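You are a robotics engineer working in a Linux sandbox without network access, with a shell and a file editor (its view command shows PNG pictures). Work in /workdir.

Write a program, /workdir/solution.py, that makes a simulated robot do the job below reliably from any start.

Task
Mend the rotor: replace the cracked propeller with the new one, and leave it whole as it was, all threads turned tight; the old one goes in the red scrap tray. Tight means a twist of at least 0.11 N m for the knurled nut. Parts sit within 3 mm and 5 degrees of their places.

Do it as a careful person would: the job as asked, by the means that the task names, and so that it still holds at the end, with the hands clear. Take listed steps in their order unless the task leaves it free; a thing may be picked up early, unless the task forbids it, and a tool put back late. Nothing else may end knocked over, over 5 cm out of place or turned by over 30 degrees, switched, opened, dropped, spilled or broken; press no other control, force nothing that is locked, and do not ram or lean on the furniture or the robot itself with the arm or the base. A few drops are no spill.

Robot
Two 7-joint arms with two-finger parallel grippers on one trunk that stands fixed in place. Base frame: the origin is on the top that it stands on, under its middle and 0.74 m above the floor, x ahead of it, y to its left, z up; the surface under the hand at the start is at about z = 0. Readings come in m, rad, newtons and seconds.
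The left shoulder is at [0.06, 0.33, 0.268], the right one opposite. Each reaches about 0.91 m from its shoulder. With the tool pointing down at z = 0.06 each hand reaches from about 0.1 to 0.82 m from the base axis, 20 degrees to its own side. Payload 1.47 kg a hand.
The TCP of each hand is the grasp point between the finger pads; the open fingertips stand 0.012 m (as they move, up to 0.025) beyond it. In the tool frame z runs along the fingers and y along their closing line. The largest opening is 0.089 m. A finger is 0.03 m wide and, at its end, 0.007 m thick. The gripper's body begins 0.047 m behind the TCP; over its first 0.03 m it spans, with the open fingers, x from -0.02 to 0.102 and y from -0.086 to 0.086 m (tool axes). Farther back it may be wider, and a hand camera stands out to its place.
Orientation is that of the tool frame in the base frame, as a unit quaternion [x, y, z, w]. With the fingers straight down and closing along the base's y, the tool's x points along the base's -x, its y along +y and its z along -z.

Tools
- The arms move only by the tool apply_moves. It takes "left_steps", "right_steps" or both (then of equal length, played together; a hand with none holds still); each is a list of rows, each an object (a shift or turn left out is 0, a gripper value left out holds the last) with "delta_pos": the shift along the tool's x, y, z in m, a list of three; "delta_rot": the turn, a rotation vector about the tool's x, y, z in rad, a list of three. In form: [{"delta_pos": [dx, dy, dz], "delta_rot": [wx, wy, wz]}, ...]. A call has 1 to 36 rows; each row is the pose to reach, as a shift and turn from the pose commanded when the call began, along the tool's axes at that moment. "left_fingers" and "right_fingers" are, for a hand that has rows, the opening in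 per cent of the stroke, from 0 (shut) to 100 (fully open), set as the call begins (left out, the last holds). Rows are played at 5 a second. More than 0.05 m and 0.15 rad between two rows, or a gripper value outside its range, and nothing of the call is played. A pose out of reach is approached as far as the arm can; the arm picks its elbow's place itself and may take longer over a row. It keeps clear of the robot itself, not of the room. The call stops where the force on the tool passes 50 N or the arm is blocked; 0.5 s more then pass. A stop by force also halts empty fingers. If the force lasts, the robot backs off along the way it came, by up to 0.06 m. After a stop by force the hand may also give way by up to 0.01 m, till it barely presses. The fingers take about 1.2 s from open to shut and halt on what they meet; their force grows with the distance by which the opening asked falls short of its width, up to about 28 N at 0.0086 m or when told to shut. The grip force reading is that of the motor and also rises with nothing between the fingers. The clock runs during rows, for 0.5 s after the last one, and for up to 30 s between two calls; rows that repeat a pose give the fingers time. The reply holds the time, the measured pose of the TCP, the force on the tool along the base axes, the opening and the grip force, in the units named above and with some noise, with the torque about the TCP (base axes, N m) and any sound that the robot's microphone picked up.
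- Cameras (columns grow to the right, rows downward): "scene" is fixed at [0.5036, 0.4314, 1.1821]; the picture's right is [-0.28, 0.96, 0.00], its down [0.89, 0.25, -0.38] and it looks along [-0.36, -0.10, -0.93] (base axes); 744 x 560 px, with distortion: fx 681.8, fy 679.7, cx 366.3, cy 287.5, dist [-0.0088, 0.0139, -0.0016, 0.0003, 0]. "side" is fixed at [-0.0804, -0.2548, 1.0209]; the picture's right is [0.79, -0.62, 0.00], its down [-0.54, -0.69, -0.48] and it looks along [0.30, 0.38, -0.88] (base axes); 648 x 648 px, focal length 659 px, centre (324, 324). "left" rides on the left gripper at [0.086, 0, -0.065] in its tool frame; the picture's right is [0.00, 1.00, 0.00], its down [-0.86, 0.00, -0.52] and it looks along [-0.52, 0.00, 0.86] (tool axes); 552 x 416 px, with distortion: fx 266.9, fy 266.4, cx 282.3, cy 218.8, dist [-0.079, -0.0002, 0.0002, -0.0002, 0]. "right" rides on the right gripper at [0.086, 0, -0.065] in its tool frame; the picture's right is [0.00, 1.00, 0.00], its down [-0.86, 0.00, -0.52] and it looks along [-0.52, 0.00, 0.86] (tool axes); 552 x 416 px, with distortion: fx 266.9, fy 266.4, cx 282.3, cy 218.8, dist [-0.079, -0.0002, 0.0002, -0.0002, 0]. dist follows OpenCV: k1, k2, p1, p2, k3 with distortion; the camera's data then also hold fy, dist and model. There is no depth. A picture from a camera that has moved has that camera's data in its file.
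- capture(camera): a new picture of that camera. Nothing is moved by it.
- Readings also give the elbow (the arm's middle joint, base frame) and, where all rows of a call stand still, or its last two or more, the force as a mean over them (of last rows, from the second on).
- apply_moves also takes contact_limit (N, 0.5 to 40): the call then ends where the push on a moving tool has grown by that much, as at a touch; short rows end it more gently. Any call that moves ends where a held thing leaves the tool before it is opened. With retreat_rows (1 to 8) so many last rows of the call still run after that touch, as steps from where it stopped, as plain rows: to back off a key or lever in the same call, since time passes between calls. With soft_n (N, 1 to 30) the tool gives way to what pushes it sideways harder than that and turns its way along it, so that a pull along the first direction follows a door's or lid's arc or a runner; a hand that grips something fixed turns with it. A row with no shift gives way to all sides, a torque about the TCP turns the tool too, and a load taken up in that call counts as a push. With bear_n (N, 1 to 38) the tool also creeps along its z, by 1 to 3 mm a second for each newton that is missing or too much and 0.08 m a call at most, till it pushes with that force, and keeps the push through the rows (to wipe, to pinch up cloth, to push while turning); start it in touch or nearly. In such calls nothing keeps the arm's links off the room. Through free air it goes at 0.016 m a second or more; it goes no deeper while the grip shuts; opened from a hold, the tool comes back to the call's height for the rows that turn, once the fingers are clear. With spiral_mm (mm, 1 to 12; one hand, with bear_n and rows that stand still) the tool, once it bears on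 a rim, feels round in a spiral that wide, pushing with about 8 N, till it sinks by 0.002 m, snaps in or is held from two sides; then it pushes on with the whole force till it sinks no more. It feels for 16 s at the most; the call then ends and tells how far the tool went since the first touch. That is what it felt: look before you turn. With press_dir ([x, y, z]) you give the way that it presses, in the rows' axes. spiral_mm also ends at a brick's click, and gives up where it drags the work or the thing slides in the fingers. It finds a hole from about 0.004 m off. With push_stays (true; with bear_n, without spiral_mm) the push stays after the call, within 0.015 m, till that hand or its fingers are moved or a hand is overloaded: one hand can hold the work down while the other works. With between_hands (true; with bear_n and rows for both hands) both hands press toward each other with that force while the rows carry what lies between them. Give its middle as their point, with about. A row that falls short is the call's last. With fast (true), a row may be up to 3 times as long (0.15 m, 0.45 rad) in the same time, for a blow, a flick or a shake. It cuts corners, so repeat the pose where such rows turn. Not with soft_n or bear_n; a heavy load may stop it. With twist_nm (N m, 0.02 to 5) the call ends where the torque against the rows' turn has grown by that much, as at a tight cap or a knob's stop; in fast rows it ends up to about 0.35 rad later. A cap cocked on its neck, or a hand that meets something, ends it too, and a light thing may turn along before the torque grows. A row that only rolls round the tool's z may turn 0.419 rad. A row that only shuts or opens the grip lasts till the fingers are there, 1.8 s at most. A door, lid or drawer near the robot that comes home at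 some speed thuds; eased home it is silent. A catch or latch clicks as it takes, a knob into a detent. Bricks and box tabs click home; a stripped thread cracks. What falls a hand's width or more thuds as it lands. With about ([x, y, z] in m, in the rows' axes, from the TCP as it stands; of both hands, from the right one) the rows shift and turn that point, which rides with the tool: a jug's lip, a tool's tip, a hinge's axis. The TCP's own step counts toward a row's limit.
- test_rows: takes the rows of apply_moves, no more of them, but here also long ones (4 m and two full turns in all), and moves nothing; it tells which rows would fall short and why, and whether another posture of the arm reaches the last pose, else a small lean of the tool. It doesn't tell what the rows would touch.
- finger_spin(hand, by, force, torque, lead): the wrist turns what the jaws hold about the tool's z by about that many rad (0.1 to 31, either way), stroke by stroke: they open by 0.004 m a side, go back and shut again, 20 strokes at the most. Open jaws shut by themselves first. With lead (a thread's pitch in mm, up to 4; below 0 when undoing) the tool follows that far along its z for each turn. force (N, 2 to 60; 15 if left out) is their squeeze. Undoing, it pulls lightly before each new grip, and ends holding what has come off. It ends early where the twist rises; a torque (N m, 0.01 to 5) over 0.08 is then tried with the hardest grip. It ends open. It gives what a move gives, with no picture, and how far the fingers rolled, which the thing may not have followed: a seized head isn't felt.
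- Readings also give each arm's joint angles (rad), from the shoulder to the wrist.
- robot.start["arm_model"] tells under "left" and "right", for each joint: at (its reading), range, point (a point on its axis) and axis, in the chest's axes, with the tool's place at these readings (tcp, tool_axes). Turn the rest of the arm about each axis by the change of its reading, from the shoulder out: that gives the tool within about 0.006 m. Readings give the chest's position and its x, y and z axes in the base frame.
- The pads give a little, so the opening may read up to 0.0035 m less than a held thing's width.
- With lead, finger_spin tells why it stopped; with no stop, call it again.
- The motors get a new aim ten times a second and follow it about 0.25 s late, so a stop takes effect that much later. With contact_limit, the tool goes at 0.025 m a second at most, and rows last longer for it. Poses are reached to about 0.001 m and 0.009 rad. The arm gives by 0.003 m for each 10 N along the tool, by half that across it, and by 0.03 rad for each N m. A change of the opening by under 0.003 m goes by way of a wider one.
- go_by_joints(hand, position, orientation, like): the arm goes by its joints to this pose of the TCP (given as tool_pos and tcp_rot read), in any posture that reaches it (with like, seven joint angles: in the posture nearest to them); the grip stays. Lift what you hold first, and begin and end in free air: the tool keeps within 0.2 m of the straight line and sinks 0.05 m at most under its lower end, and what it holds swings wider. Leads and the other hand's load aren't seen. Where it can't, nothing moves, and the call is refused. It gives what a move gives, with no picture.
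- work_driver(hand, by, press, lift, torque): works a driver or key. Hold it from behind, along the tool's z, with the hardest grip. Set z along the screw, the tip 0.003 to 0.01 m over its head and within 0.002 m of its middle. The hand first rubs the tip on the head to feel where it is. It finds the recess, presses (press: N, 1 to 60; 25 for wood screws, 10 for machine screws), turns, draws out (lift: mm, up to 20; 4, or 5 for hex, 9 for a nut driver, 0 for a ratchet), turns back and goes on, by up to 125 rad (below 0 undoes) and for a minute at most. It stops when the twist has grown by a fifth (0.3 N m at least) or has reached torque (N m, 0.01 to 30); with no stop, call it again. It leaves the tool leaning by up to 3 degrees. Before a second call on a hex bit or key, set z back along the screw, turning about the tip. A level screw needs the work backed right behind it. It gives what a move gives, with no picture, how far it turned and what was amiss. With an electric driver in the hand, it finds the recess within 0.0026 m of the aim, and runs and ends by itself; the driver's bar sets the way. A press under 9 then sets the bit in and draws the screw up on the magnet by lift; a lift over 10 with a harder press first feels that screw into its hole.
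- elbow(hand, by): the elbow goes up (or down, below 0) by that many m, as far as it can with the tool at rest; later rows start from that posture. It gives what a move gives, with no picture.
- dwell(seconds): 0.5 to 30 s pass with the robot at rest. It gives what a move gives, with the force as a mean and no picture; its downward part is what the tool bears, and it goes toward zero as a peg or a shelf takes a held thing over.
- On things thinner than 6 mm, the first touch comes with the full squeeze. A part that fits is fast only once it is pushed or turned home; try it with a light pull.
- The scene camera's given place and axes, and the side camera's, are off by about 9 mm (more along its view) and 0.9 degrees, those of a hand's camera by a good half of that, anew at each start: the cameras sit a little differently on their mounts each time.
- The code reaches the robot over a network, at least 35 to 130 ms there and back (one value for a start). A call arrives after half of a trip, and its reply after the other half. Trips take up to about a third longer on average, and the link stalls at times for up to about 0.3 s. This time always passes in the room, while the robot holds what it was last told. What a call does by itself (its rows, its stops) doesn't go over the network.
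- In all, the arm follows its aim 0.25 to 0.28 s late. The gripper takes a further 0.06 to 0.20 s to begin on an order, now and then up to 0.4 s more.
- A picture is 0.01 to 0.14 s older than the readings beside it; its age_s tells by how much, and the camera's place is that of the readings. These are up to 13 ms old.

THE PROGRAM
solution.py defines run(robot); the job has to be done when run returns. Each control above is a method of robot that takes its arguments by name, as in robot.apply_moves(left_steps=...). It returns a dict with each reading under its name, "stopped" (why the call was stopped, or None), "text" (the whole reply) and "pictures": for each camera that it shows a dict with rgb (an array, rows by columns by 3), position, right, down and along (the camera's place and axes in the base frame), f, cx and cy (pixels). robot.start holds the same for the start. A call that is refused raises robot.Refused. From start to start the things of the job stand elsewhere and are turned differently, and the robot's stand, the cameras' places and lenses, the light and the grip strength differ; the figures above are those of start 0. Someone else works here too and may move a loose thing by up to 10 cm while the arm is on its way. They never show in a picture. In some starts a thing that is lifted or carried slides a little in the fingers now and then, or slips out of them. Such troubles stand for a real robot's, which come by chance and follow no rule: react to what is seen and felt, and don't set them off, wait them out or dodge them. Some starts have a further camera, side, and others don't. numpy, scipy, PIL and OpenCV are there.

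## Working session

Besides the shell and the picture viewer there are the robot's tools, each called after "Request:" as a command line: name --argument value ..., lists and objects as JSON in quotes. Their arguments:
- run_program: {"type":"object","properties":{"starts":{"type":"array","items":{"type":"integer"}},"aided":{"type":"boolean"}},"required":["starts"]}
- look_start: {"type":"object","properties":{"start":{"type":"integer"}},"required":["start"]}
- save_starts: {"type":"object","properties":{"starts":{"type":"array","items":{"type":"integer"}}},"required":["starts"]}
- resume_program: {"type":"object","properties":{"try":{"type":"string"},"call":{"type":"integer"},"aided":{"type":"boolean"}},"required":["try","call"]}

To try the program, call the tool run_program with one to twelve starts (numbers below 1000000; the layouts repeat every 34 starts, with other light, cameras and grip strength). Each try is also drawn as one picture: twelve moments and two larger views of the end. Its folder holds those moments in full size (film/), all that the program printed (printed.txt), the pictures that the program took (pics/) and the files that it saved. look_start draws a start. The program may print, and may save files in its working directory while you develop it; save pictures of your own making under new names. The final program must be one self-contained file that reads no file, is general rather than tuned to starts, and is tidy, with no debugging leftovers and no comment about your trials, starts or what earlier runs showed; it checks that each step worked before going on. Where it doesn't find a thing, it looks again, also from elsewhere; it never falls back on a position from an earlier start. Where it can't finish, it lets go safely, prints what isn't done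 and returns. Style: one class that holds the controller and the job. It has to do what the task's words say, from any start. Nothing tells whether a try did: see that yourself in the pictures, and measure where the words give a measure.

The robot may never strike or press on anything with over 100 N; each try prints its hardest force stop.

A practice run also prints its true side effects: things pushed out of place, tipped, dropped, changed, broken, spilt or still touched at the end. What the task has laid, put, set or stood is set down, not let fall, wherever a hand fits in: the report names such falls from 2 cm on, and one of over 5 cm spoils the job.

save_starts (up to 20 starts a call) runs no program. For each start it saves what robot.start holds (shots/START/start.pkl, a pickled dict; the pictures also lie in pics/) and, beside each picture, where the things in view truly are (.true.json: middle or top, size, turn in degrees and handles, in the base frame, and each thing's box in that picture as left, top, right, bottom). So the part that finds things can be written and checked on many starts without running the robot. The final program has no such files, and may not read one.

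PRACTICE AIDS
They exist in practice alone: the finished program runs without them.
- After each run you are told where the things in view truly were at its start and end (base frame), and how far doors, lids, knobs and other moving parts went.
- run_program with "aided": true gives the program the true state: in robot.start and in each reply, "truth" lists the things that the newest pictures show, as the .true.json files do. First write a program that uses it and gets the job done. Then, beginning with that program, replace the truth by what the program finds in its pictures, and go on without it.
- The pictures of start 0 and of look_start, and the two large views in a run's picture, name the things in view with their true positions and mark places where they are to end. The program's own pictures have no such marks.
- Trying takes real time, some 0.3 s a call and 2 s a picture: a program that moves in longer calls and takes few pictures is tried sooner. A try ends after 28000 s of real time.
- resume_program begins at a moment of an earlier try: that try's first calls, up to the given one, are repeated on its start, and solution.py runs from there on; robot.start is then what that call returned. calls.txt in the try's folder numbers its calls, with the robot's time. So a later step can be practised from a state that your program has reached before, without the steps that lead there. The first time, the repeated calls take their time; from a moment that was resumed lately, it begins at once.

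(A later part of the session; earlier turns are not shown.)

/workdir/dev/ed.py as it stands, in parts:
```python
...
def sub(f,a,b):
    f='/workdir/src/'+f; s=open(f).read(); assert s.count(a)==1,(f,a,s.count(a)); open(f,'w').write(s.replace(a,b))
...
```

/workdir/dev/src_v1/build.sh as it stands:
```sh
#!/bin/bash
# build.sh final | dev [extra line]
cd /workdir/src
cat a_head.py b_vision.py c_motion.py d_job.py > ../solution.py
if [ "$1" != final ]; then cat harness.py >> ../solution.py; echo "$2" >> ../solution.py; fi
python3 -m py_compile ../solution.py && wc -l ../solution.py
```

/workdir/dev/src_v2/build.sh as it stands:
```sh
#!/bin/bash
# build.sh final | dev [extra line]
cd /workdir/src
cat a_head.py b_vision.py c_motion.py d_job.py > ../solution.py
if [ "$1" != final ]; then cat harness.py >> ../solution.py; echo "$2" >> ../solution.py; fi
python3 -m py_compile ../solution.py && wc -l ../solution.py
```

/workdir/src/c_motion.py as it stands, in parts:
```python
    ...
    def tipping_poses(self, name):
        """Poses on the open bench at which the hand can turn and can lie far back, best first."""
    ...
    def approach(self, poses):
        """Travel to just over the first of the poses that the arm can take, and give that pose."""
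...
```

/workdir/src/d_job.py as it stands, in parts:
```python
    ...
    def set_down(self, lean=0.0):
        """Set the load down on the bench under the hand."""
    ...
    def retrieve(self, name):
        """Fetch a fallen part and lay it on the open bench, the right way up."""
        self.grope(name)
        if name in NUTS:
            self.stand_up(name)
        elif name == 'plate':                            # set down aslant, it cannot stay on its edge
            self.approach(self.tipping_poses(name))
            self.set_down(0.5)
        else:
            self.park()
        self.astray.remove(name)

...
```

```bash
cd /workdir; sed -n 381,800p src/d_job.py; cat src/harness.py
```

```text
        return width

    def stand_up(self, name):
        """Set a nut down and tip it over till it is round to the touch and its wide end is up."""
        station = self.approach(self.tipping_poses(name))
        self.set_down()
        for _ in range(8):
            heading = station[3]
            across = heading + np.pi / 2 * (1, -1)[np.argmax(self.room_to_turn(self.pose(NUT.grip), name))]
            widths = np.array([self.squeeze(each, NUT.grip - 0.003) for each in (heading, across)])
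            if widths.min() < 0.005:
                break
            amiss = np.abs(widths - NUT.span + PAD_GIVE)
            if amiss.max() < 0.0012 and self.squeeze(across, NUT.grip + 0.006) > 0.018:
                return self.rise()
            self.tip_over(name, across if amiss[1] < amiss[0] - 0.001 else heading, station)
        raise RuntimeError(f'the {name} does not stand upright')

    def tip_over(self, name, heading, station):
        """Grip a nut leaning one way and set it down leaning far the other: it falls on its next face."""
        first, second, z = -0.21, 1.05, 0.06
        held, middle = np.array([-0.006, 0.0, 0.021]), self.pose(NUT.waist)[:3]
        self.move(self.pose(z))
        self.roll(self.pose(heading=heading))
        self.tip(first)
        tcp = middle - pointing_down(heading, first) @ held
        self.move(np.array([*tcp[:2], z, heading]), hold=2)
        self.descend(tcp[2])
        self.grasp(name, 0.0)
        self.move(self.pose(z))
        self.tip(0.0)
        self.move(np.array([*station[:2], z, station[3]]))
        self.set_down(second)
        self.places[name][:2] += (pointing_down(station[3], second) @ held)[:2]
        self.move(self.pose(z + 0.01))
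        self.tip(0.0)
        self.move(np.array([*self.places[name][:2], *self.pose()[2:]]))

    # Work on the rotor

    def stud(self, name):
        return shifted(self.rotor, STUD_OFFSET * (2 * NUTS.index(name) - 1))[:2]

    def lift_off(self, name):
        """Grip the spinner, the plate or the propeller and draw it straight up off the rotor."""
        part = PARTS[name]
        self.use(self.fitter)
        self.rise()
        self.fingers(part.gape)
        headings = self.front + np.array(part.approaches)
        offsets = (0.0, 0.006, 0.011, -0.006, -0.011) if part is PROPELLER else (0.0,)
        pose = self.approach([self.pose_at(self.rotor[:2] - offset * unit(heading), part.seat + part.grip, heading)
                              for offset, heading in product(offsets, headings)])
        if part is PROPELLER:
            self.hub_offset = float((self.rotor[:2] - pose[:2]) @ unit(pose[3]))
        self.rotor_grips[NEW if name == OLD else name] = pose
        self.descend(pose[2])
        self.grasp(name, part.seat)
        self.pull(0.014 if part is SPINNER else 0.036, 25)
        self.mounted.remove(name)

    def reach_nut(self, name):
        """Hover over a stud; give the least and the greatest heading that the hand has room for."""
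        stud = self.stud(name)
        pose = self.approach([self.pose_at(stud, NUT_GRIP, self.front)])
        limits = []
        for side in (-1, 1):
            turns = (turn for turn in np.arange(1.5, 0.2, -0.15)
                     if self.possible([pose, *(pose + [0, 0, up, side * (turn + 0.1)] for up in (0, 0.012))]))
            limits.append(pose[3] + side * next(turns, 0.0))
        if limits[1] - limits[0] < 0.8:
            raise RuntimeError(f'there is no room to turn the {name}')
        return limits

    def spin(self, by, force, torque):
        """Turn a nut with the wrist's own strokes; tell whether the twist rose to that torque."""
        self.state = self.robot.finger_spin(hand=self.hand, by=by, force=force, torque=torque, lead=1 if by > 0 else -1)
        self.aim[self.hand], self.trust[self.hand] = self.measured(self.hand), 0
        return 'rose to the torque' in self.state['text']

    def grip_nut(self, name):
        self.play([self.pose()] * 4, 0)
        width = self.opening()
        if abs(width - NUT.span + PAD_GIVE) > 0.003:
            if width < 0.01:                             # it has left its stud
                self.mounted.remove(name)
                self.places[name] = np.array([*self.stud(name), self.front])
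            self.fingers(NUT_GAPE)
            self.lose(name, 'is not between the fingers')

    def nut_is_fast(self):
        """Try the gripped nut with a light pull."""
        return self.feel(self.pose()[2] + 0.006, 5)

    def straddle(self, name):
        """Lower the open fingers round a nut on its stud; give the range of headings."""
        self.use(self.fitter)
        self.rise()
        self.fingers(NUT_GAPE)
        limits = self.reach_nut(name)
        self.move(self.pose(NUT_GRIP + 0.02), hold=2)
        if self.descend(NUT_GRIP):
            raise RuntimeError(f'the fingers did not go round the {name}')
        return limits

    def unscrew(self, name):
        least, most = self.straddle(name)
        start, turned = np.array([*self.stud(name), NUT_GRIP, least]), 0.0
        self.roll(start)
        while turned < 10 * 2 * np.pi:
            self.grip_nut(name)
            self.roll(self.pose(heading=most))
            turned += most - least
            if turned > 4.5 * 2 * np.pi and not self.nut_is_fast():
                self.load, self.lift = name, self.tcp()[2] - 0.006 - STUD_TOP
                self.mounted.remove(name)
                return
            stuck = abs(self.state[f'{self.hand}_moment'][2]) > 0.1
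            self.roll(start, wait=3, opening=NUT_GAPE)
            if stuck and turned < 2 * np.pi:
                self.spin(-1.0, 60, 0.5)
                self.fingers(NUT_GAPE)
                self.move(start, hold=2)
        raise RuntimeError(f'the {name} does not come off')

    def sight_load(self):
        """How far ahead of the TCP and aside the hand's camera shows the load's middle."""
        name = self.load
        if name == 'spinner':                            # its knob is hidden; it centres itself
            return np.zeros(2)
        view = self.look()
        floor = view.position[2] - EYE_ABOVE - self.lift
        place = self.measure(view, name, self.place_at(self.pose(), name), floor, 0.005 if name in NUTS else 0.02)
        if place is None:
            self.lose(name, 'does not sit well in the fingers')
        axes = pointing_down(bearing(view.axes[0]) + np.pi / 2)[:2, :2]
        return (place[:2] - view.position[:2]) @ axes + [EYE_AHEAD, 0]

    def line_up(self, target, top):
        """Hold the load just over a top, in line with the target.

        If it seems to have come clearly nearer the camera since it was gripped, it has slid down.
        """
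        self.move(self.pose(top + SLIDE + self.lift), hold=2, contact_limit=4)
        ahead, aside = self.sight_load()
        if abs(ahead - self.ahead) < 0.002:
            self.ahead = (self.ahead + ahead) / 2
        elif ahead > self.ahead:
            depth = EYE_ABOVE + self.lift - PARTS[self.load].height
            self.lift += depth * (ahead - self.ahead) / (EYE_AHEAD - ahead)
        pose = self.pose()
        pose[:2] = target[:2] - pointing_down(pose[3])[:2, :2] @ [self.ahead, aside]
        self.move(pose, hold=2)

    def fit(self, name):
        """Put the propeller, the plate or the spinner on the rotor and push it home."""
        part = PARTS[name]
        self.take(name)
        self.approach([self.rotor_grips[name]])
        self.line_up(self.rotor, NUT.seat + NUT.height if part is SPINNER else PIN_TOP)
        home, self.sounds = part.seat + self.lift, []

        def is_home():
            if part is SPINNER:
                return 'snap' in str(self.sounds) and self.tcp()[2] < home + SLIDE
            return abs(self.tcp()[2] - home) < 0.0025

        self.feel(home - 0.004, 4)
        if not is_home() or self.tcp()[2] > home + 0.0015:
            self.play([self.pose()] * 5, bear_n=10, spiral_mm=4)
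        if not is_home():
            self.pull(0.035, 25)
            raise RuntimeError(f'the {name} did not go home')
        self.leave_mounted()

    def leave_mounted(self):
        """Let go of a part that now sits on the rotor."""
        name, self.load = self.load, None
        self.mounted.add(name)
        self.astray.discard(name)
        del self.places[name]
        self.fingers(NUT_GAPE if name in NUTS else PARTS[name].gape)

    def start_thread(self, name, least, most):
        self.move(self.pose(PIN_TOP + SLIDE + self.lift), contact_limit=4)
        self.roll(self.pose(heading=most))
        self.line_up(self.stud(name), STUD_TOP)
        if not self.feel(STUD_TOP + self.lift - 0.005, 2.5):
            self.lose(name, 'missed its stud')
        self.roll(self.pose(heading=least), bear_n=3)
        if not self.nut_is_fast():
            self.lose(name, 'did not take the thread')
        self.turned[name] = most - least
        self.leave_mounted()

    def screw_on(self, name):
        """Run a nut down its stud till it seats."""
        if name not in self.mounted:
            self.take(name)
            least, most = self.reach_nut(name)
            self.start_thread(name, least, most)
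            self.move(self.pose(0.106), hold=2)
            self.move(np.array([*self.stud(name), *self.pose()[2:]]), hold=2)
        else:
            least, most = self.straddle(name)
        start = np.array([*self.stud(name), NUT_GRIP, most])
        while self.turned[name] < 1.5 * THREAD:
            self.roll(start, wait=3, opening=NUT_GAPE)
            self.grip_nut(name)
            seated = not self.roll(self.pose(heading=least), twist_nm=0.08)
            self.turned[name] += most - self.pose()[3]
            if seated:
                break
        self.fingers(NUT_GAPE)
        if not 0.7 * THREAD < self.turned[name] < 1.5 * THREAD:
            self.take_off(name)
            raise RuntimeError(f'the {name} did not run down its thread')

    def tighten(self, name):
        least, most = self.straddle(name)
        for torque in TIGHT:
            self.roll(self.pose(heading=most))
            if self.spin(min(1.5, most - least), 30, torque):
                return
        raise RuntimeError(f'the {name} is not tight yet')

    # The job

    def take_off(self, name):
        """Take a part off and park it; the old propeller stays in a hand that reaches the tray."""
        if name in self.mounted:
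            (self.unscrew if name in NUTS else self.lift_off)(name)
        elif name in self.astray and name != OLD:
            self.grope(name)
        if self.load and (name != OLD or self.bearer(OLD) != self.fitter):
            self.park()

    def make_room(self):
        """Keep a place free where the old propeller can go from one hand to the other."""
        if self.bearer(OLD) != self.fitter:
            self.places[OLD] = self.free_places(OLD, self.base)[0]

    def scrap(self):
        """Lay the old propeller in the tray, which is looked at crosswise so that both ends show."""
        if 'tray' in self.astray:
            self.places['tray'] = self.search('tray')[0]
            self.astray.remove('tray')
        self.take(OLD)
        tray = self.places['tray']
        poses = np.array([self.pose_at(tray[:2] + back * unit(heading), LOW, heading)
                          for back, heading in product((0, 0.05, 0.1), tray[2] + np.array([0.5, -0.5]) * np.pi)])
        self.approach(poses[np.argsort(-np.minimum(self.clearance(poses), 0.03), kind='stable')])
        tray = self.see_below('tray')
        self.approach(self.grips(OLD, tray, TRAY.floor))
        if not self.lower(TRAY.floor):
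            raise RuntimeError('the old propeller did not go into the tray')
        self.release()
        self.places[OLD] = tray
        self.move(self.pose(0.08), hold=2)
        place = self.measure(self.look(), OLD, tray, TRAY.floor)
        tips = None if place is None else np.array([shifted(place, side * PROPELLER.length / 2)[:2] for side in (-1, 1)])
        if tips is None or not within(tips, tray, TRAY.length, TRAY.width).all():
            raise RuntimeError('the old propeller does not lie in the tray')
        self.rise()

    def persist(self, step, *arguments):
        """Do a step, starting it over with an empty hand after each setback."""
        for tries in range(1, TRIES + 1):
            try:
                if tries > 1 and self.load:
                    self.park()
                return step(*arguments)
            except self.setbacks as setback:
                if tries == TRIES:
                    raise
                print(f'Trying again: {setback}.')

    def stripping(self, propeller):
        return [(f'take off the {name}', self.take_off, name) for name in (*NUTS, 'plate', propeller)]

    def building(self):
        return [*((f'fit the {name}', self.fit, name) for name in (NEW, 'plate')),
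                *((f'screw on the {name}', self.screw_on, name) for name in NUTS),
                *((f'tighten the {name}', self.tighten, name) for name in NUTS),
                ('fit the spinner', self.fit, 'spinner')]

    def steps(self):
        return [('find the rotor, the new propeller and the tray', self.survey),
                ('measure the rotor', self.gauge_rotor),
                ('make room on the bench', self.make_room),
                ('take off the spinner', self.take_off, 'spinner'),
                ('measure the studs', self.gauge_studs),
                *self.stripping(OLD),
                ('scrap the cracked propeller', self.scrap),
                *self.building()]

    def let_go(self):
        """Set down what the hand still holds and raise it clear of the work."""
        if self.load:
            with suppress(*self.setbacks):
                self.park()
        with suppress(*self.setbacks):
            while self.load and not self.feel(self.pose()[2] - 0.05, 3):
                pass
        with suppress(*self.setbacks):
            self.load = None
            self.fingers(min(self.opening() + 0.008, STROKE))
            self.rise(0.24)

    def run(self):
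        """Do the steps in turn.

        A part that falls as it is taken off and cannot be had waits till it is needed. If the
        building then fails, the rotor is stripped again, as its blades may hide or bar a fallen part.
        """
        steps, rebuilt = self.steps(), False
        while steps:
            _, step, *names = steps[0]
            try:
                self.persist(step, *names)
            except self.setbacks as failure:
                if step != self.take_off or names[0] not in self.astray or self.load:
                    if rebuilt or NEW not in self.mounted or names == ['spinner'] or self.load:
                        print(f'Stopped: {failure}. Not done: {"; ".join(each[0] for each in steps)}.')
                        break
                    steps[1:], rebuilt = 2 * self.stripping(NEW) + self.building(), True
            steps.pop(0)
        else:
            print('The rotor is mended and the cracked propeller lies in the scrap tray.')
        self.let_go()


def run(robot):
    RotorRepair(robot).run()


# ---- development harness (not part of the final program)
import json as _json, time as _time, traceback as _tb, pickle as _pickle
np.set_printoptions(precision=4, suppress=True, linewidth=250)
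_LOG = open('log.txt', 'w', buffering=1)
def _log(*a): print(*a, file=_LOG)
def _f(v):
    if isinstance(v, np.ndarray): return np.array2string(v, threshold=12).replace('\n', '') if v.size <= 12 else f'<{v.shape}>'
    if isinstance(v, float): return f'{v:.4f}'
    if isinstance(v, (list, tuple)): return '[' + ','.join(_f(x) for x in v[:6]) + ']'
    if isinstance(v, Record): return getattr(v, 'camera', None) or getattr(v, 'colour', '')
    if callable(v): return getattr(v, '__name__', 'fn')
    if isinstance(v, dict): return str(list(v))
    return str(v)
INJECT = None; _JOB = []; _DROPS = []
class _Proxy:
    def __init__(s, r):
        s._r = r; s.start = r.start; s.Refused = r.Refused; s.n = 0; s.truth = r.start.get('truth', []); s.t = 0; s.known = []
    def __getattr__(s, name):
        fn = getattr(s._r, name)
        def call(**kw):
            s.n += 1; job = _JOB and _JOB[0]; key = job and job.hand + '_steps'
            if (INJECT and name == 'apply_moves' and job.load and list(kw) == [key] and job.tcp()[2] > 0.15 and len(kw[key]) > 1
                    and _RNG.random() < INJECT.get(job.load.split()[-1] if 'nut' in job.load else job.load, 0) * min(len(kw[key]), 10) / 5 * 0.7 ** len(_DROPS)):
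                k = _RNG.integers(0, len(kw[key]) - 1); _DROPS.append(job.load); s.n += 2
                rows = kw[key][:k + 2]
                if k: 
                    fn(**{key: rows[:k]}); R = Rotation.from_rotvec(rows[k - 1]['delta_rot']); p0 = np.array(rows[k - 1]['delta_pos'])
                    rows = [dict(delta_pos=R.inv().apply(np.array(x['delta_pos']) - p0).tolist(), delta_rot=(R.inv() * Rotation.from_rotvec(x['delta_rot'])).as_rotvec().tolist()) for x in rows[k:]]
                else: s.n -= 1
                fn(**{key: rows, job.hand + '_fingers': min(100, 100 * (job.opening() + 0.008) / STROKE)})
                r = fn(**{key: [{}] * 8, job.hand + '_fingers': 0}); r = dict(r, stopped='injected', text=r['text'] + '\nthe held thing left the tool; the commanded pose is now the measured one')
                _log('!! INJECT', job.load); kw = dict(kw, injected=1)
            try: r = r if 'injected' in kw else fn(**kw)
            except s.Refused as e:
                _log(f'#{s.n} {name} REFUSED {e}'); raise
            h = kw.get('hand') or ('left' if 'left_steps' in kw else 'right')
            ex = [l[:260] for l in r['text'].split('\n') if not l.startswith(('left_', 'right_', 'chest', 't:', 'hardest', 'stops so', 'left joints allow', 'right joints allow'))]
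            ex = [l.replace('the force on the tool changed by as much as was asked; the commanded pose now lies on the row\'s line, as far along as the tool got', 'touch').replace('the commanded pose is now the measured one', 'c=m').replace('stopped in ', '').replace(' (right hand)', '').replace('the right tool went since the first touch', 'went') for l in ex]
            o = {k.replace('right_fingers', 'f').replace('left_fingers', 'f').replace('contact_limit', 'cl'): round(v, 2) if isinstance(v, float) else v for k, v in kw.items() if not k.endswith('steps') and k not in ('hand', 'orientation', 'like', 'position')}
            if name == 'capture':
                s.truth = r.get('truth', [])
                _log(f'#{s.n} capture {kw["camera"]}')
                now = [(t['name'], str(t.get('centre') or t.get('top')), t.get('yaw'), t.get('tilt')) for t in s.truth]
                new = [x for x in now if x not in s.known]; s.known = [x for x in s.known if x[0] not in [y[0] for y in new] or x[0] == 'knurled nut'][-30:] + new
                if new: _log('   T', *[' '.join(map(str, x)) + ';' for x in new])
            elif name == 'test_rows':
                if 'every row is in reach' not in r['text']: _log(f'#{s.n} test_rows', ex[:2])
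            else:
                s.t = r['t']; R = Rotation.from_quat(r[h + '_tcp_rot']).as_matrix()
                _log(f'#{s.n} t={r["t"]:.0f} {name[:5].replace('apply', '')}{h[0].upper()} n={len(kw.get(h + "_steps", []))}', o or '', r[h + '_tool_pos'], f'psi {np.degrees(bearing(R[:, 0])):.1f}', 'F', r[h + '_wrist_force'], 'Mz', r[h + '_moment'][2], 'op', r[h + '_opening'], ex or '', 'q', *[f'{a:.2f}' for a in r[h + '_joint angles'][:4]], 'E', *[f'{a:.2f}' for a in r[h + '_elbow']])
            return r
        return call
def _trace(cls, names):
    for name in names:
        def make(fn, name):
            def wrapped(self, *a, **k):
                if name in _ENTER: _log(f'>> {name}', *[_f(x) for x in a])
                try: r = fn(self, *a, **k)
                except Exception as e:
                    if not getattr(e, 'told', 0):
                        e.told = 1; _log(f'!! {name}: {type(e).__name__} {e}')
                    raise
                if name not in _ENTER and not (name in ('spot', 'spot_rotor') and r[0] < 0.4): _log(f'   = {name}', *[_f(x) for x in a], '->', _f(r))
                if name == 'calibrate': _log('   mount', self.mount[self.hand] * 1000)
                return r
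            return wrapped
        if hasattr(cls, name): setattr(cls, name, make(getattr(cls, name), name))
_ENTER = 'survey gauge_rotor make_room take_off gauge_studs scrap fit screw_on pick_up park use unscrew lift_off start_thread draw_out grasp lower tighten grope retrieve stand_up wipe wipe_base tip_over set_down roll_upright draw_from_wall'.split()
_trace(RotorRepair, _ENTER + 'measure spot spot_rotor calibrate sight_load squeeze search free_places reach_nut hole_pair hollow_side locate'.split())
_persist = RotorRepair.persist
def _saving(self, step, *a):
    r = _persist(self, step, *a)
    d = {k: v for k, v in self.__dict__.items() if k not in ('robot', 'cells', 'state', 'setbacks')}
    d['start'] = {k: v for k, v in self.robot.start.items() if k != 'pictures'}; d['cams'] = list(self.robot.start['pictures'])
    d.pop('steps', 0); d['_state'] = {k: v for k, v in self.state.items() if k != 'pictures'}
    d['empty'] = {z: np.packbits(e) for z, e in self.empty.items()}
    self.robot.k = getattr(self.robot, '__dict__').get('k', 0) + 1
    _pickle.dump(d, open(f'state{self.robot.k:02d}_{self.robot.n}.pkl', 'wb'))
    if self.robot.k >= STOP_AFTER: raise SystemError('stop')
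    return r
RotorRepair.persist = _saving
STOP_AFTER = 99; SEED = 0
_init = RotorRepair.__init__
def _noting(self, robot): _init(self, robot); _JOB[:] = [self]
RotorRepair.__init__ = _noting
RESUME = EXPERIMENT = None
def run(robot):
    global _RNG; _RNG = np.random.default_rng(int(abs(robot.start['pictures']['scene']['position'][0]) * 1e6) + SEED if 'scene' in robot.start.get('pictures', {}) else SEED)
    p = _Proxy(robot); t = _time.time(); c = _time.process_time()
    try:
        if RESUME:
            d = _pickle.load(open(RESUME, 'rb')); k, p.n = map(int, RESUME.split('state')[-1][:-4].split('_')); p.k = k
            p.start = dict(d.pop('start'), pictures=dict.fromkeys(d.pop('cams')))
            job = RotorRepair(p); shape = job.cells.shape[:2]
            d['empty'] = {z: np.unpackbits(e)[:shape[0] * shape[1]].reshape(shape).astype(bool) for z, e in d['empty'].items()}
            job.__dict__.update(d); job.state = d['_state']; steps = job.steps()[k:]; job.steps = lambda: steps
            EXPERIMENT(job) if EXPERIMENT else job.run()
        else: RotorRepair(p).run()
    except SystemError: pass
    except Exception: print(_tb.format_exc()[-700:]); _log(_tb.format_exc())
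    print(f'calls {p.n} sim {p.t:.0f} real {_time.time() - t:.0f} cpu {_time.process_time() - c:.0f}')
```

```bash
cd /workdir; cat dev/ed.py dev/exp.sh dev/xbase.py dev/why.sh dev/br.sh; ls runs | tail -30
```

```text
import re
def sub(f,a,b):
    f='/workdir/src/'+f; s=open(f).read(); assert s.count(a)==1,(f,a,s.count(a)); open(f,'w').write(s.replace(a,b))
def method(f,name,new):
    """replace a whole method"""
    f='/workdir/src/'+f; s=open(f).read()
    m=re.search(r'(    @staticmethod\n)?    def '+name+r'\(.*?(?=\n\n    (def|@|#) |\n\n    @|\n\n\n|\Z)',s,re.S); assert m,name
    rest=s[m.end():]
    if not new.strip(): rest=rest[2:]
    open(f,'w').write(s[:m.start()]+new.strip('\n')+(rest if rest else '\n\n'))
#!/bin/bash
# exp.sh run start stateNo file.py : build a resumed experiment; prints the call number
cd /workdir; f=$(ls $PWD/runs/$1_start$2/state$3_*.pkl)
src/build.sh dev "TRIES=4; RESUME='$f'" >/dev/null; cat dev/xbase.py >> solution.py; [ -n "$4" ] && cat $4 >> solution.py; python3 -m py_compile solution.py; basename $f

def tru(job, name):
    return [(t['name'], t.get('centre'), t['size'], t['yaw'], t.get('tilt')) for t in job.robot.truth if name in t['name']]
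def drop(job, to=None, step=0.03):
    """let the load fall while moving to a pose, as a slip would"""
    name = job.load; job.load = None; here = job.pose()
    poses = job.line(here, to, step, 0.14) if to is not None else [here] * 3
    job.play(poses, job.opening() + 0.008)
    job.places[name] = job.place_at(job.pose(), name); job.astray.add(name)
def report(job, key, cams=('scene', 'side', None)):
    a = []
    for c in cams:
        if c is None or c in job.robot.start['pictures']: job.robot.capture(camera=c or job.hand); a += tru(job, key)
    a = {str(t[1]): t for t in a}
    print(key, [(t[1], t[3], t[4]) for t in a.values()])
    return list(a.values())
def again(job):
    for k in range(4):
        try: return job.recover()
        except job.setbacks as e: print('  setback', e)
    raise SystemError
def fill_bare(job, d):
    """chart the calibrated views of the earlier try, as that try had no such map"""
    import glob, json
    job.bare[:] = np.load(d)
#!/bin/bash
# why.sh run start [nth=1] [before=12] [after=0]
f=/workdir/runs/$1_start$2/log.txt
n=$(grep -n '^!!' $f | sed -n "${3:-1}p" | cut -d: -f1)
sed -n "$((n-${4:-12})),$((n+${5:-0}))p" $f | sed 's/hand would fall short: //; s/another posture of the arm reaches the last pose/OTHER/; s/no clear posture reaches the last pose from here/NONE/; s/ Mz [-0-9.]*//' | { [ -z "$Q" ] && sed 's/ *q [-0-9. ]* E [-0-9. ]*$//' || cat; } | grep -v 'elbowR\|elbowL\|^>> use' | cut -c1-${W:-200}
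#!/bin/bash
# br.sh run start from to : brief log between two line numbers
sed -n "$3,$4p" /workdir/runs/$1_start$2/log.txt | grep -v 'elbow\|test_rows\|^>> use\|capture\|^>> recover\|^>> retrieve' | sed 's/ *q [-0-9. ]* E [-0-9. ]*$//; s/ Mz [-0-9.]*//; s/\[right,right,right,right\]/4R/; s/\[left,left,left,left\]/4L/; s/ t=[0-9]*//' | grep -v '^#[0-9]* [RL] n=[0-9]*  \[.*op [0-9.]* *$' | grep -v "'f': 100.0" | cut -c1-${W:-170}
052_start49
052_start6
053_start16
054_start8
055_start100
055_start101
055_start102
055_start103
055_start104
055_start105
055_start106
055_start107
055_start108
055_start109
055_start110
055_start111
056_start105
057_start105
058_start112
058_start113
058_start114
058_start115
058_start116
058_start117
058_start118
058_start119
058_start120
058_start121
058_start122
058_start123
```

```bash
cd /workdir; python3 - <<'E'
import sys; sys.path.insert(0,'dev')
from ed import *
sub('d_job.py',"""        elif name == 'plate':                            # set down aslant, it cannot stay on its edge
            self.approach(self.tipping_poses(name))
            self.set_down(0.5)
""","""        elif name == 'plate' and len(poses := self.tipping_poses(name)):
            self.approach(poses)
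            self.set_down(0.5)                           # aslant, so that it cannot stay on its edge
""")
E
src/build.sh dev "TRIES=7; INJECT={'nut':0.16,'plate':0.12,'spinner':0.1,OLD:0.08,NEW:0.1}"
```

```text
1567 ../solution.py
```

Request:
run_program --starts '[112,113,114,115,116,117,118,119,120,121,122,123]' --aided true

```text
start 112: the program ran to its end; ended at 1987 s after 1141 calls; force stops 0; side effects: none; picture: runs/059_start112/film.png
truly, at the start (base frame, m): new propeller middle [0.197, 0.189, 0.007], turned -12.0 degrees; spinner middle [0.245, 0.3, 0.091], turned -90.0 degrees; cracked propeller middle [0.245, 0.3, 0.049], turned -90.0 degrees; red scrap tray top [0.315, 0.738, 0.004], turned -109.0 degrees; rotor leaflet middle [0.548, 0.239, 0.133], turned -100.0 degrees; scrap tray middle [0.315, 0.738, 0.015], turned -109.0 degrees
truly, at the end (base frame, m): new propeller middle [0.245, 0.3, 0.049], turned 89.0 degrees; spinner middle [0.245, 0.3, 0.091], turned 40.0 degrees; cracked propeller middle [0.32, 0.739, 0.011], turned 71.0 degrees; red scrap tray top [0.315, 0.738, 0.004], turned -109.0 degrees; rotor leaflet middle [0.548, 0.239, 0.133], turned -100.0 degrees; scrap tray middle [0.315, 0.738, 0.015], turned -109.0 degrees
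Trying again: the spinner slipped out of the fingers.
Trying again: the spinner is not between the fingers.
Trying again: the spinner slipped out of the fingers.
Trying again: the spinner slipped out of the fingers.
Trying again: the first nut slipped out of the fingers.
Trying again: the second nut slipped out of the fingers.
Trying again: the new propeller slipped out of the fingers.
The rotor is mended and the cracked propeller lies in the scrap tray.
calls 1141 sim 1987 real 1516 cpu 87

start 113: the program ran to its end; ended at 1888 s after 1089 calls; force stops 0; side effects: none; picture: runs/059_start113/film.png
truly, at the start (base frame, m): new propeller middle [0.333, -0.148, 0.007], turned -95.0 degrees; spinner middle [0.245, 0.3, 0.091], turned -90.0 degrees; cracked propeller middle [0.245, 0.3, 0.049], turned -90.0 degrees; red scrap tray top [0.268, 0.69, 0.004], turned -83.0 degrees; rotor leaflet middle [0.507, 0.27, 0.133], turned -84.0 degrees
truly, at the end (base frame, m): new propeller middle [0.245, 0.301, 0.049], turned -91.0 degrees; knurled nut middle [0.245, 0.322, 0.073], turned -20.0 degrees; knurled nut middle [0.245, 0.278, 0.073], turned 70.0 degrees; spinner middle [0.245, 0.3, 0.091], turned -116.0 degrees; cracked propeller middle [0.27, 0.692, 0.011], turned 97.0 degrees; red scrap tray top [0.268, 0.69, 0.004], turned -83.0 degrees; rotor leaflet middle [0.507, 0.27, 0.133], turned -84.0 degrees; scrap tray middle [0.268, 0.69, 0.015], turned -83.0 degrees
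Trying again: the spinner slipped out of the fingers.
Trying again: the spinner slipped out of the fingers.
Trying again: the new propeller slipped out of the fingers.
Trying again: the new propeller is not between the fingers.
Trying again: the new propeller is not between the fingers.
Trying again: the new propeller is not between the fingers.
Trying again: the new propeller is not between the fingers.
Trying again: the new propeller is not between the fingers.
Trying again: the second nut does not sit well in the fingers.
The rotor is mended and the cracked propeller lies in the scrap tray.
calls 1089 sim 1888 real 1458 cpu 91

start 114: the program ran to its end; ended at 6951 s after 4717 calls; force stops 0; side effects: none; picture: runs/059_start114/film.png
truly, at the start (base frame, m): new propeller middle [0.266, -0.057, 0.007], turned 60.0 degrees; clamp plate middle [0.245, 0.2, 0.059], turned -90.0 degrees; spinner middle [0.245, 0.2, 0.091], turned -90.0 degrees; cracked propeller middle [0.245, 0.2, 0.049], turned -90.0 degrees; red scrap tray top [0.178, 0.613, 0.004], turned -111.0 degrees; rotor leaflet middle [0.515, 0.229, 0.133], turned -80.0 degrees; scrap tray middle [0.178, 0.613, 0.015], turned -111.0 degrees
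truly, at the end (base frame, m): new propeller middle [0.245, 0.2, 0.049], turned 90.0 degrees; clamp plate middle [0.245, 0.2, 0.059], turned -89.0 degrees; knurled nut middle [0.245, 0.222, 0.073], turned 131.0 degrees; knurled nut middle [0.245, 0.178, 0.073], turned 9.0 degrees; spinner middle [0.245, 0.2, 0.091], turned -91.0 degrees; cracked propeller middle [0.188, 0.618, 0.011], turned -108.0 degrees; red scrap tray top [0.178, 0.615, 0.004], turned -111.0 degrees; rotor leaflet middle [0.515, 0.229, 0.133], turned -80.0 degrees
Trying again: the second nut slipped out of the fingers.
Trying again: the first nut slipped out of the fingers.
Trying again: the first nut is not between the fingers.
Trying again: the first nut is not between the fingers.
Trying again: the first nut is not between the fingers.
Trying again: the first nut is not between the fingers.
Trying again: the first nut is not between the fingers.
Trying again: the first nut is not between the fingers.
Trying again: the first nut is not between the fingers.
Trying again: the first nut is not between the fingers.
Trying again: the first nut is not between the fingers.
Trying again: the left arm cannot get to where it is needed.
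Trying again: the left arm cannot get to where it is needed.
Trying again: the first nut is not between the fingers.
Trying again: the first nut is not between the fingers.
Trying again: the second nut slipped out of the fingers.
Trying again: the second nut slipped out of the fingers.
Trying again: the second nut slipped out of the fingers.
Trying again: the second nut is not between the fingers.
Trying again: the second nut slipped out of the fingers.
Trying again: the second nut slipped out of the fingers.
The rotor is mended and the cracked propeller lies in the scrap tray.
calls 4717 sim 6951 real 4530 cpu 289

start 115: the program ran to its end; ended at 6893 s after 4560 calls; force stops 0; side effects: none; picture: runs/059_start115/film.png
truly, at the start (base frame, m): new propeller middle [0.23, 0.022, 0.007], turned -11.0 degrees; spinner middle [0.245, 0.25, 0.091], turned -90.0 degrees; cracked propeller middle [0.245, 0.25, 0.049], turned -90.0 degrees; red scrap tray top [0.3, 0.634, 0.004], turned -82.0 degrees; rotor leaflet middle [0.566, 0.187, 0.133], turned -90.0 degrees; scrap tray middle [0.3, 0.634, 0.015], turned -82.0 degrees
truly, at the end (base frame, m): new propeller middle [0.245, 0.25, 0.049], turned 90.0 degrees; clamp plate middle [0.245, 0.25, 0.059], turned -90.0 degrees; knurled nut middle [0.128, 0.328, 0.01], turned -134.0 degrees; knurled nut middle [0.405, -0.159, 0.01], turned -82.0 degrees; spinner middle [0.413, 0.115, 0.024], turned 159.0 degrees; cracked propeller middle [0.302, 0.632, 0.011], turned -82.0 degrees; red scrap tray top [0.298, 0.631, 0.004], turned -82.0 degrees; rotor leaflet middle [0.566, 0.187, 0.133], turned -90.0 degrees
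Trying again: the spinner slipped out of the fingers.
Trying again: the spinner is not between the fingers.
Trying again: the spinner slipped out of the fingers.
Trying again: the cracked propeller slipped out of the fingers.
Trying again: the cracked propeller has moved.
Trying again: the cracked propeller slipped out of the fingers.
Trying again: the cracked propeller slipped out of the fingers.
Trying again: the first nut slipped out of the fingers.
Trying again: the first nut is not between the fingers.
Trying again: the first nut is not between the fingers.
Trying again: the first nut is not in sight.
Trying again: the first nut is not in sight.
Trying again: the first nut is not in sight.
Trying again: the first nut is not in sight.
Trying again: the first nut is not in sight.
Trying again: the first nut is not in sight.
Trying again: the first nut is not in sight.
Trying again: the first nut is not in sight.
Trying again: the first nut is not in sight.
Trying again: the first nut is not in sight.
Trying again: the first nut is not in sight.
Trying again: the first nut is not in sight.
Trying again: the first nut is not in sight.
Trying again: the first nut is not in sight.
Trying again: the first nut is not in sight.
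Trying again: the first nut is not in sight.
Trying again: the first nut is not in sight.
Trying again: the first nut is not in sight.
Trying again: the first nut is not in sight.
Trying again: the first nut is not in sight.
Trying again: the first nut is not in sight.
Stopped: the first nut is not in sight. Not done: screw on the first nut; screw on the second nut; tighten the first nut; tighten the second nut; fit the spinner.
calls 4560 sim 6893 real 4290 cpu 320

start 116: the program ran to its end; ended at 2642 s after 1572 calls; force stops 0; side effects: none; picture: runs/059_start116/film.png
truly, at the start (base frame, m): new propeller middle [0.339, -0.09, 0.007], turned 79.0 degrees; clamp plate middle [0.245, 0.25, 0.059], turned -90.0 degrees; spinner middle [0.245, 0.25, 0.091], turned -90.0 degrees; cracked propeller middle [0.245, 0.25, 0.049], turned -90.0 degrees; red scrap tray top [0.159, 0.664, 0.004], turned -79.0 degrees; rotor leaflet middle [0.572, 0.224, 0.133], turned -102.0 degrees; scrap tray middle [0.159, 0.664, 0.015], turned -79.0 degrees
truly, at the end (base frame, m): new propeller middle [0.245, 0.25, 0.049], turned 90.0 degrees; clamp plate middle [0.245, 0.25, 0.059], turned -90.0 degrees; knurled nut middle [0.245, 0.272, 0.073], turned -81.0 degrees; knurled nut middle [0.245, 0.228, 0.073], turned -23.0 degrees; spinner middle [0.323, 0.11, 0.025], turned -126.0 degrees; cracked propeller middle [0.163, 0.662, 0.011], turned 100.0 degrees; red scrap tray top [0.159, 0.664, 0.004], turned -79.0 degrees; rotor leaflet middle [0.572, 0.224, 0.133], turned -102.0 degrees
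Trying again: the spinner slipped out of the fingers.
Trying again: the first nut slipped out of the fingers.
Trying again: the plate slipped out of the fingers.
Trying again: the plate is not between the fingers.
Trying again: the spinner slipped out of the fingers.
Trying again: the spinner is hemmed in.
Trying again: the spinner is hemmed in.
Trying again: the spinner is not between the fingers.
Trying again: the spinner does not show where it was.
Trying again: the spinner is hemmed in.
Stopped: the spinner is not between the fingers. Not done: fit the spinner.
calls 1572 sim 2642 real 1904 cpu 110

start 117: the program ran to its end; ended at 2430 s after 1515 calls; force stops 0; side effects: none; picture: runs/059_start117/film.png
truly, at the start (base frame, m): new propeller middle [0.262, -0.096, 0.007], turned -173.0 degrees; clamp plate middle [0.195, 0.3, 0.059], turned -90.0 degrees; spinner middle [0.195, 0.3, 0.091], turned -90.0 degrees; cracked propeller middle [0.195, 0.3, 0.049], turned -90.0 degrees; red scrap tray top [0.252, 0.675, 0.004], turned -84.0 degrees; scrap tray middle [0.252, 0.675, 0.015], turned -84.0 degrees; rotor leaflet middle [0.527, 0.294, 0.133], turned -102.0 degrees
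truly, at the end (base frame, m): new propeller middle [0.195, 0.3, 0.049], turned -89.0 degrees; spinner middle [0.195, 0.3, 0.091], turned 111.0 degrees; cracked propeller middle [0.257, 0.675, 0.011], turned 96.0 degrees; red scrap tray top [0.252, 0.675, 0.004], turned -84.0 degrees; rotor leaflet middle [0.528, 0.296, 0.133], turned -101.0 degrees; scrap tray middle [0.252, 0.675, 0.015], turned -84.0 degrees
Trying again: the spinner slipped out of the fingers.
Trying again: the spinner slipped out of the fingers.
Trying again: the cracked propeller has moved.
Trying again: the second nut slipped out of the fingers.
Trying again: the second nut slipped out of the fingers.
Trying again: the spinner is not between the fingers.
Trying again: the spinner is not between the fingers.
Trying again: the spinner does not show where it was.
Trying again: the spinner does not show where it was.
Trying again: the spinner slipped out of the fingers.
The rotor is mended and the cracked propeller lies in the scrap tray.
calls 1515 sim 2430 real 1895 cpu 101

start 118: the program ran to its end; ended at 2432 s after 1449 calls; force stops 0; side effects: rotor spinner is still touched; picture: runs/059_start118/film.png
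truly, at the start (base frame, m): new propeller middle [0.284, -0.175, 0.007], turned 132.0 degrees; spinner middle [0.245, 0.3, 0.091], turned -90.0 degrees; cracked propeller middle [0.245, 0.3, 0.049], turned -90.0 degrees; red scrap tray top [0.173, 0.722, 0.004], turned -85.0 degrees; rotor leaflet middle [0.526, 0.28, 0.133], turned -89.0 degrees
truly, at the end (base frame, m): new propeller middle [0.245, 0.3, 0.049], turned -90.0 degrees; clamp plate middle [0.245, 0.3, 0.059], turned -90.0 degrees; knurled nut middle [0.245, 0.322, 0.073], turned 35.0 degrees; knurled nut middle [0.245, 0.278, 0.073], turned -23.0 degrees; spinner middle [0.23, 0.841, 0.376], turned 34.0 degrees; cracked propeller middle [0.177, 0.723, 0.011], turned -85.0 degrees; red scrap tray top [0.173, 0.722, 0.004], turned -85.0 degrees; scrap tray middle [0.173, 0.722, 0.015], turned -85.0 degrees
Trying again: the plate slipped out of the fingers.
Trying again: the plate slipped out of the fingers.
Trying again: the plate is not between the fingers.
Trying again: the plate is not between the fingers.
Trying again: the cracked propeller slipped out of the fingers.
Trying again: the new propeller slipped out of the fingers.
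Trying again: the spinner slipped out of the fingers.
Trying again: the spinner is not between the fingers.
Trying again: the spinner does not show where it was.
Trying again: the spinner is not in sight.
Trying again: the spinner is not in sight.
Trying again: the spinner is not in sight.
Stopped: the spinner is not in sight. Not done: fit the spinner.
calls 1449 sim 2432 real 1909 cpu 114

start 119: the program ran to its end; ended at 2393 s after 1477 calls; force stops 0; side effects: none; picture: runs/059_start119/film.png
truly, at the start (base frame, m): new propeller middle [0.211, -0.016, 0.007], turned -98.0 degrees; spinner middle [0.195, 0.25, 0.091], turned -90.0 degrees; cracked propeller middle [0.195, 0.25, 0.049], turned -90.0 degrees; red scrap tray top [0.247, 0.674, 0.004], turned -93.0 degrees; rotor leaflet middle [0.529, 0.326, 0.133], turned -79.0 degrees
truly, at the end (base frame, m): new propeller middle [0.195, 0.25, 0.049], turned -90.0 degrees; clamp plate middle [0.195, 0.25, 0.059], turned -90.0 degrees; knurled nut middle [0.195, 0.228, 0.073], turned 10.0 degrees; spinner middle [0.195, 0.25, 0.091], turned -91.0 degrees; cracked propeller middle [0.251, 0.674, 0.011], turned -93.0 degrees; red scrap tray top [0.247, 0.674, 0.004], turned -93.0 degrees; rotor leaflet middle [0.529, 0.326, 0.133], turned -79.0 degrees
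Trying again: the first nut slipped out of the fingers.
Trying again: the plate slipped out of the fingers.
Trying again: the first nut slipped out of the fingers.
Trying again: the first nut slipped out of the fingers.
Trying again: the first nut slipped out of the fingers.
Trying again: the second nut slipped out of the fingers.
The rotor is mended and the cracked propeller lies in the scrap tray.
calls 1477 sim 2393 real 1766 cpu 98

start 120: the program ran to its end; ended at 1310 s after 723 calls; force stops 0; side effects: none; picture: runs/059_start120/film.png
truly, at the start (base frame, m): new propeller middle [0.254, -0.045, 0.007], turned -175.0 degrees; spinner middle [0.195, 0.25, 0.091], turned -90.0 degrees; cracked propeller middle [0.195, 0.25, 0.049], turned -90.0 degrees; red scrap tray top [0.276, 0.665, 0.004], turned -72.0 degrees; rotor leaflet middle [0.52, 0.219, 0.133], turned -85.0 degrees; scrap tray middle [0.276, 0.665, 0.015], turned -72.0 degrees
truly, at the end (base frame, m): new propeller middle [0.195, 0.25, 0.049], turned -90.0 degrees; clamp plate middle [0.195, 0.25, 0.059], turned -90.0 degrees; knurled nut middle [0.195, 0.228, 0.073], turned 39.0 degrees; spinner middle [0.195, 0.25, 0.091], turned 40.0 degrees; cracked propeller middle [0.279, 0.668, 0.011], turned -72.0 degrees; red scrap tray top [0.276, 0.665, 0.004], turned -72.0 degrees; rotor leaflet middle [0.52, 0.219, 0.133], turned -85.0 degrees
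Trying again: the spinner slipped out of the fingers.
The rotor is mended and the cracked propeller lies in the scrap tray.
calls 723 sim 1310 real 1126 cpu 60

start 121: the program ran to its end; ended at 1189 s after 695 calls; force stops 0; side effects: none; picture: runs/059_start121/film.png
truly, at the start (base frame, m): new propeller middle [0.251, 0.155, 0.007], turned -32.0 degrees; clamp plate middle [0.245, 0.3, 0.059], turned -90.0 degrees; spinner middle [0.245, 0.3, 0.091], turned -90.0 degrees; cracked propeller middle [0.245, 0.3, 0.049], turned -90.0 degrees; red scrap tray top [0.261, 0.738, 0.004], turned -71.0 degrees; rotor leaflet middle [0.57, 0.397, 0.133], turned -87.0 degrees
truly, at the end (base frame, m): new propeller middle [0.245, 0.3, 0.049], turned 90.0 degrees; clamp plate middle [0.489, -0.063, 0.004], turned -16.0 degrees; knurled nut middle [0.461, 0.08, 0.01], turned -110.0 degrees; knurled nut middle [0.42, 0.0, 0.01], turned -112.0 degrees; spinner middle [0.401, 0.18, 0.028], turned -126.0 degrees; cracked propeller middle [0.265, 0.74, 0.011], turned -70.0 degrees; red scrap tray top [0.261, 0.738, 0.004], turned -71.0 degrees; notepad middle [0.64, -0.27, 0.004], turned -96.0 degrees; scrap tray middle [0.261, 0.738, 0.015], turned -71.0 degrees
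Trying again: the cracked propeller slipped out of the fingers.
Trying again: the cracked propeller is not between the fingers.
Trying again: the plate slipped out of the fingers.
Trying again: the plate is not between the fingers.
Trying again: the plate did not come to rest on the bench.
Trying again: the plate did not come to rest on the bench.
Trying again: the plate did not come to rest on the bench.
Trying again: the plate did not come to rest on the bench.
Stopped: the plate did not come to rest on the bench. Not done: fit the plate; screw on the first nut; screw on the second nut; tighten the first nut; tighten the second nut; fit the spinner.
calls 695 sim 1189 real 1008 cpu 77

start 122: the program ran to its end; ended at 2889 s after 1908 calls; force stops 0; side effects: none; picture: runs/059_start122/film.png
truly, at the start (base frame, m): new propeller middle [0.196, -0.049, 0.007], turned -129.0 degrees; spinner middle [0.195, 0.25, 0.091], turned -90.0 degrees; cracked propeller middle [0.195, 0.25, 0.049], turned -90.0 degrees; red scrap tray top [0.133, 0.654, 0.004], turned -101.0 degrees; rotor leaflet middle [0.509, 0.347, 0.133], turned -99.0 degrees
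truly, at the end (base frame, m): new propeller middle [0.195, 0.25, 0.049], turned -90.0 degrees; clamp plate middle [0.195, 0.251, 0.059], turned -90.0 degrees; knurled nut middle [0.195, 0.272, 0.073], turned 40.0 degrees; knurled nut middle [0.195, 0.228, 0.073], turned 130.0 degrees; spinner middle [0.195, 0.25, 0.091], turned -91.0 degrees; cracked propeller middle [0.138, 0.655, 0.011], turned -100.0 degrees; red scrap tray top [0.133, 0.654, 0.004], turned -101.0 degrees; rotor leaflet middle [0.509, 0.347, 0.133], turned -99.0 degrees
Trying again: the first nut slipped out of the fingers.
Trying again: the first nut lies under a blade.
Trying again: the first nut is not in sight.
Trying again: the first nut lies under a blade.
Trying again: the first nut is not in sight.
Trying again: the first nut lies under a blade.
Trying again: the second nut slipped out of the fingers.
The rotor is mended and the cracked propeller lies in the scrap tray.
calls 1908 sim 2889 real 2071 cpu 124

start 123: the program ran to its end; ended at 1269 s after 717 calls; force stops 0; side effects: none; picture: runs/059_start123/film.png
truly, at the start (base frame, m): new propeller middle [0.246, -0.031, 0.007], turned -178.0 degrees; clamp plate middle [0.195, 0.3, 0.059], turned -90.0 degrees; spinner middle [0.195, 0.3, 0.091], turned -90.0 degrees; cracked propeller middle [0.195, 0.3, 0.049], turned -90.0 degrees; red scrap tray top [0.176, 0.712, 0.004], turned -93.0 degrees; scrap tray middle [0.176, 0.712, 0.015], turned -93.0 degrees; rotor leaflet middle [0.472, 0.341, 0.133], turned -89.0 degrees; notepad middle [0.59, -0.27, 0.004], turned -96.0 degrees
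truly, at the end (base frame, m): new propeller middle [0.246, -0.031, 0.007], turned -178.0 degrees; clamp plate middle [0.36, -0.101, 0.004], turned 0.0 degrees; knurled nut middle [0.473, 0.0, 0.01], turned -91.0 degrees; knurled nut middle [0.54, 0.06, 0.01], turned -109.0 degrees; spinner middle [0.303, 0.142, 0.025], turned 23.0 degrees; cracked propeller middle [0.444, 0.781, 0.007], turned 15.0 degrees; red scrap tray top [0.178, 0.707, 0.004], turned -93.0 degrees; scrap tray middle [0.178, 0.707, 0.015], turned -93.0 degrees; notepad middle [0.59, -0.27, 0.004], turned -96.0 degrees
Trying again: the spinner slipped out of the fingers.
Trying again: the first nut slipped out of the fingers.
Trying again: the first nut slipped out of the fingers.
Trying again: the cracked propeller slipped out of the fingers.
Trying again: the cracked propeller slipped out of the fingers.
Trying again: the cracked propeller did not come to rest on the bench.
Trying again: the cracked propeller did not come to rest on the bench.
Trying again: the cracked propeller did not come to rest on the bench.
Trying again: the cracked propeller did not come to rest on the bench.
Stopped: the cracked propeller did not come to rest on the bench. Not done: scrap the cracked propeller; fit the new propeller; fit the plate; screw on the first nut; screw on the second nut; tighten the first nut; tighten the second nut; fit the spinner.
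calls 717 sim 1269 real 1094 cpu 72
```

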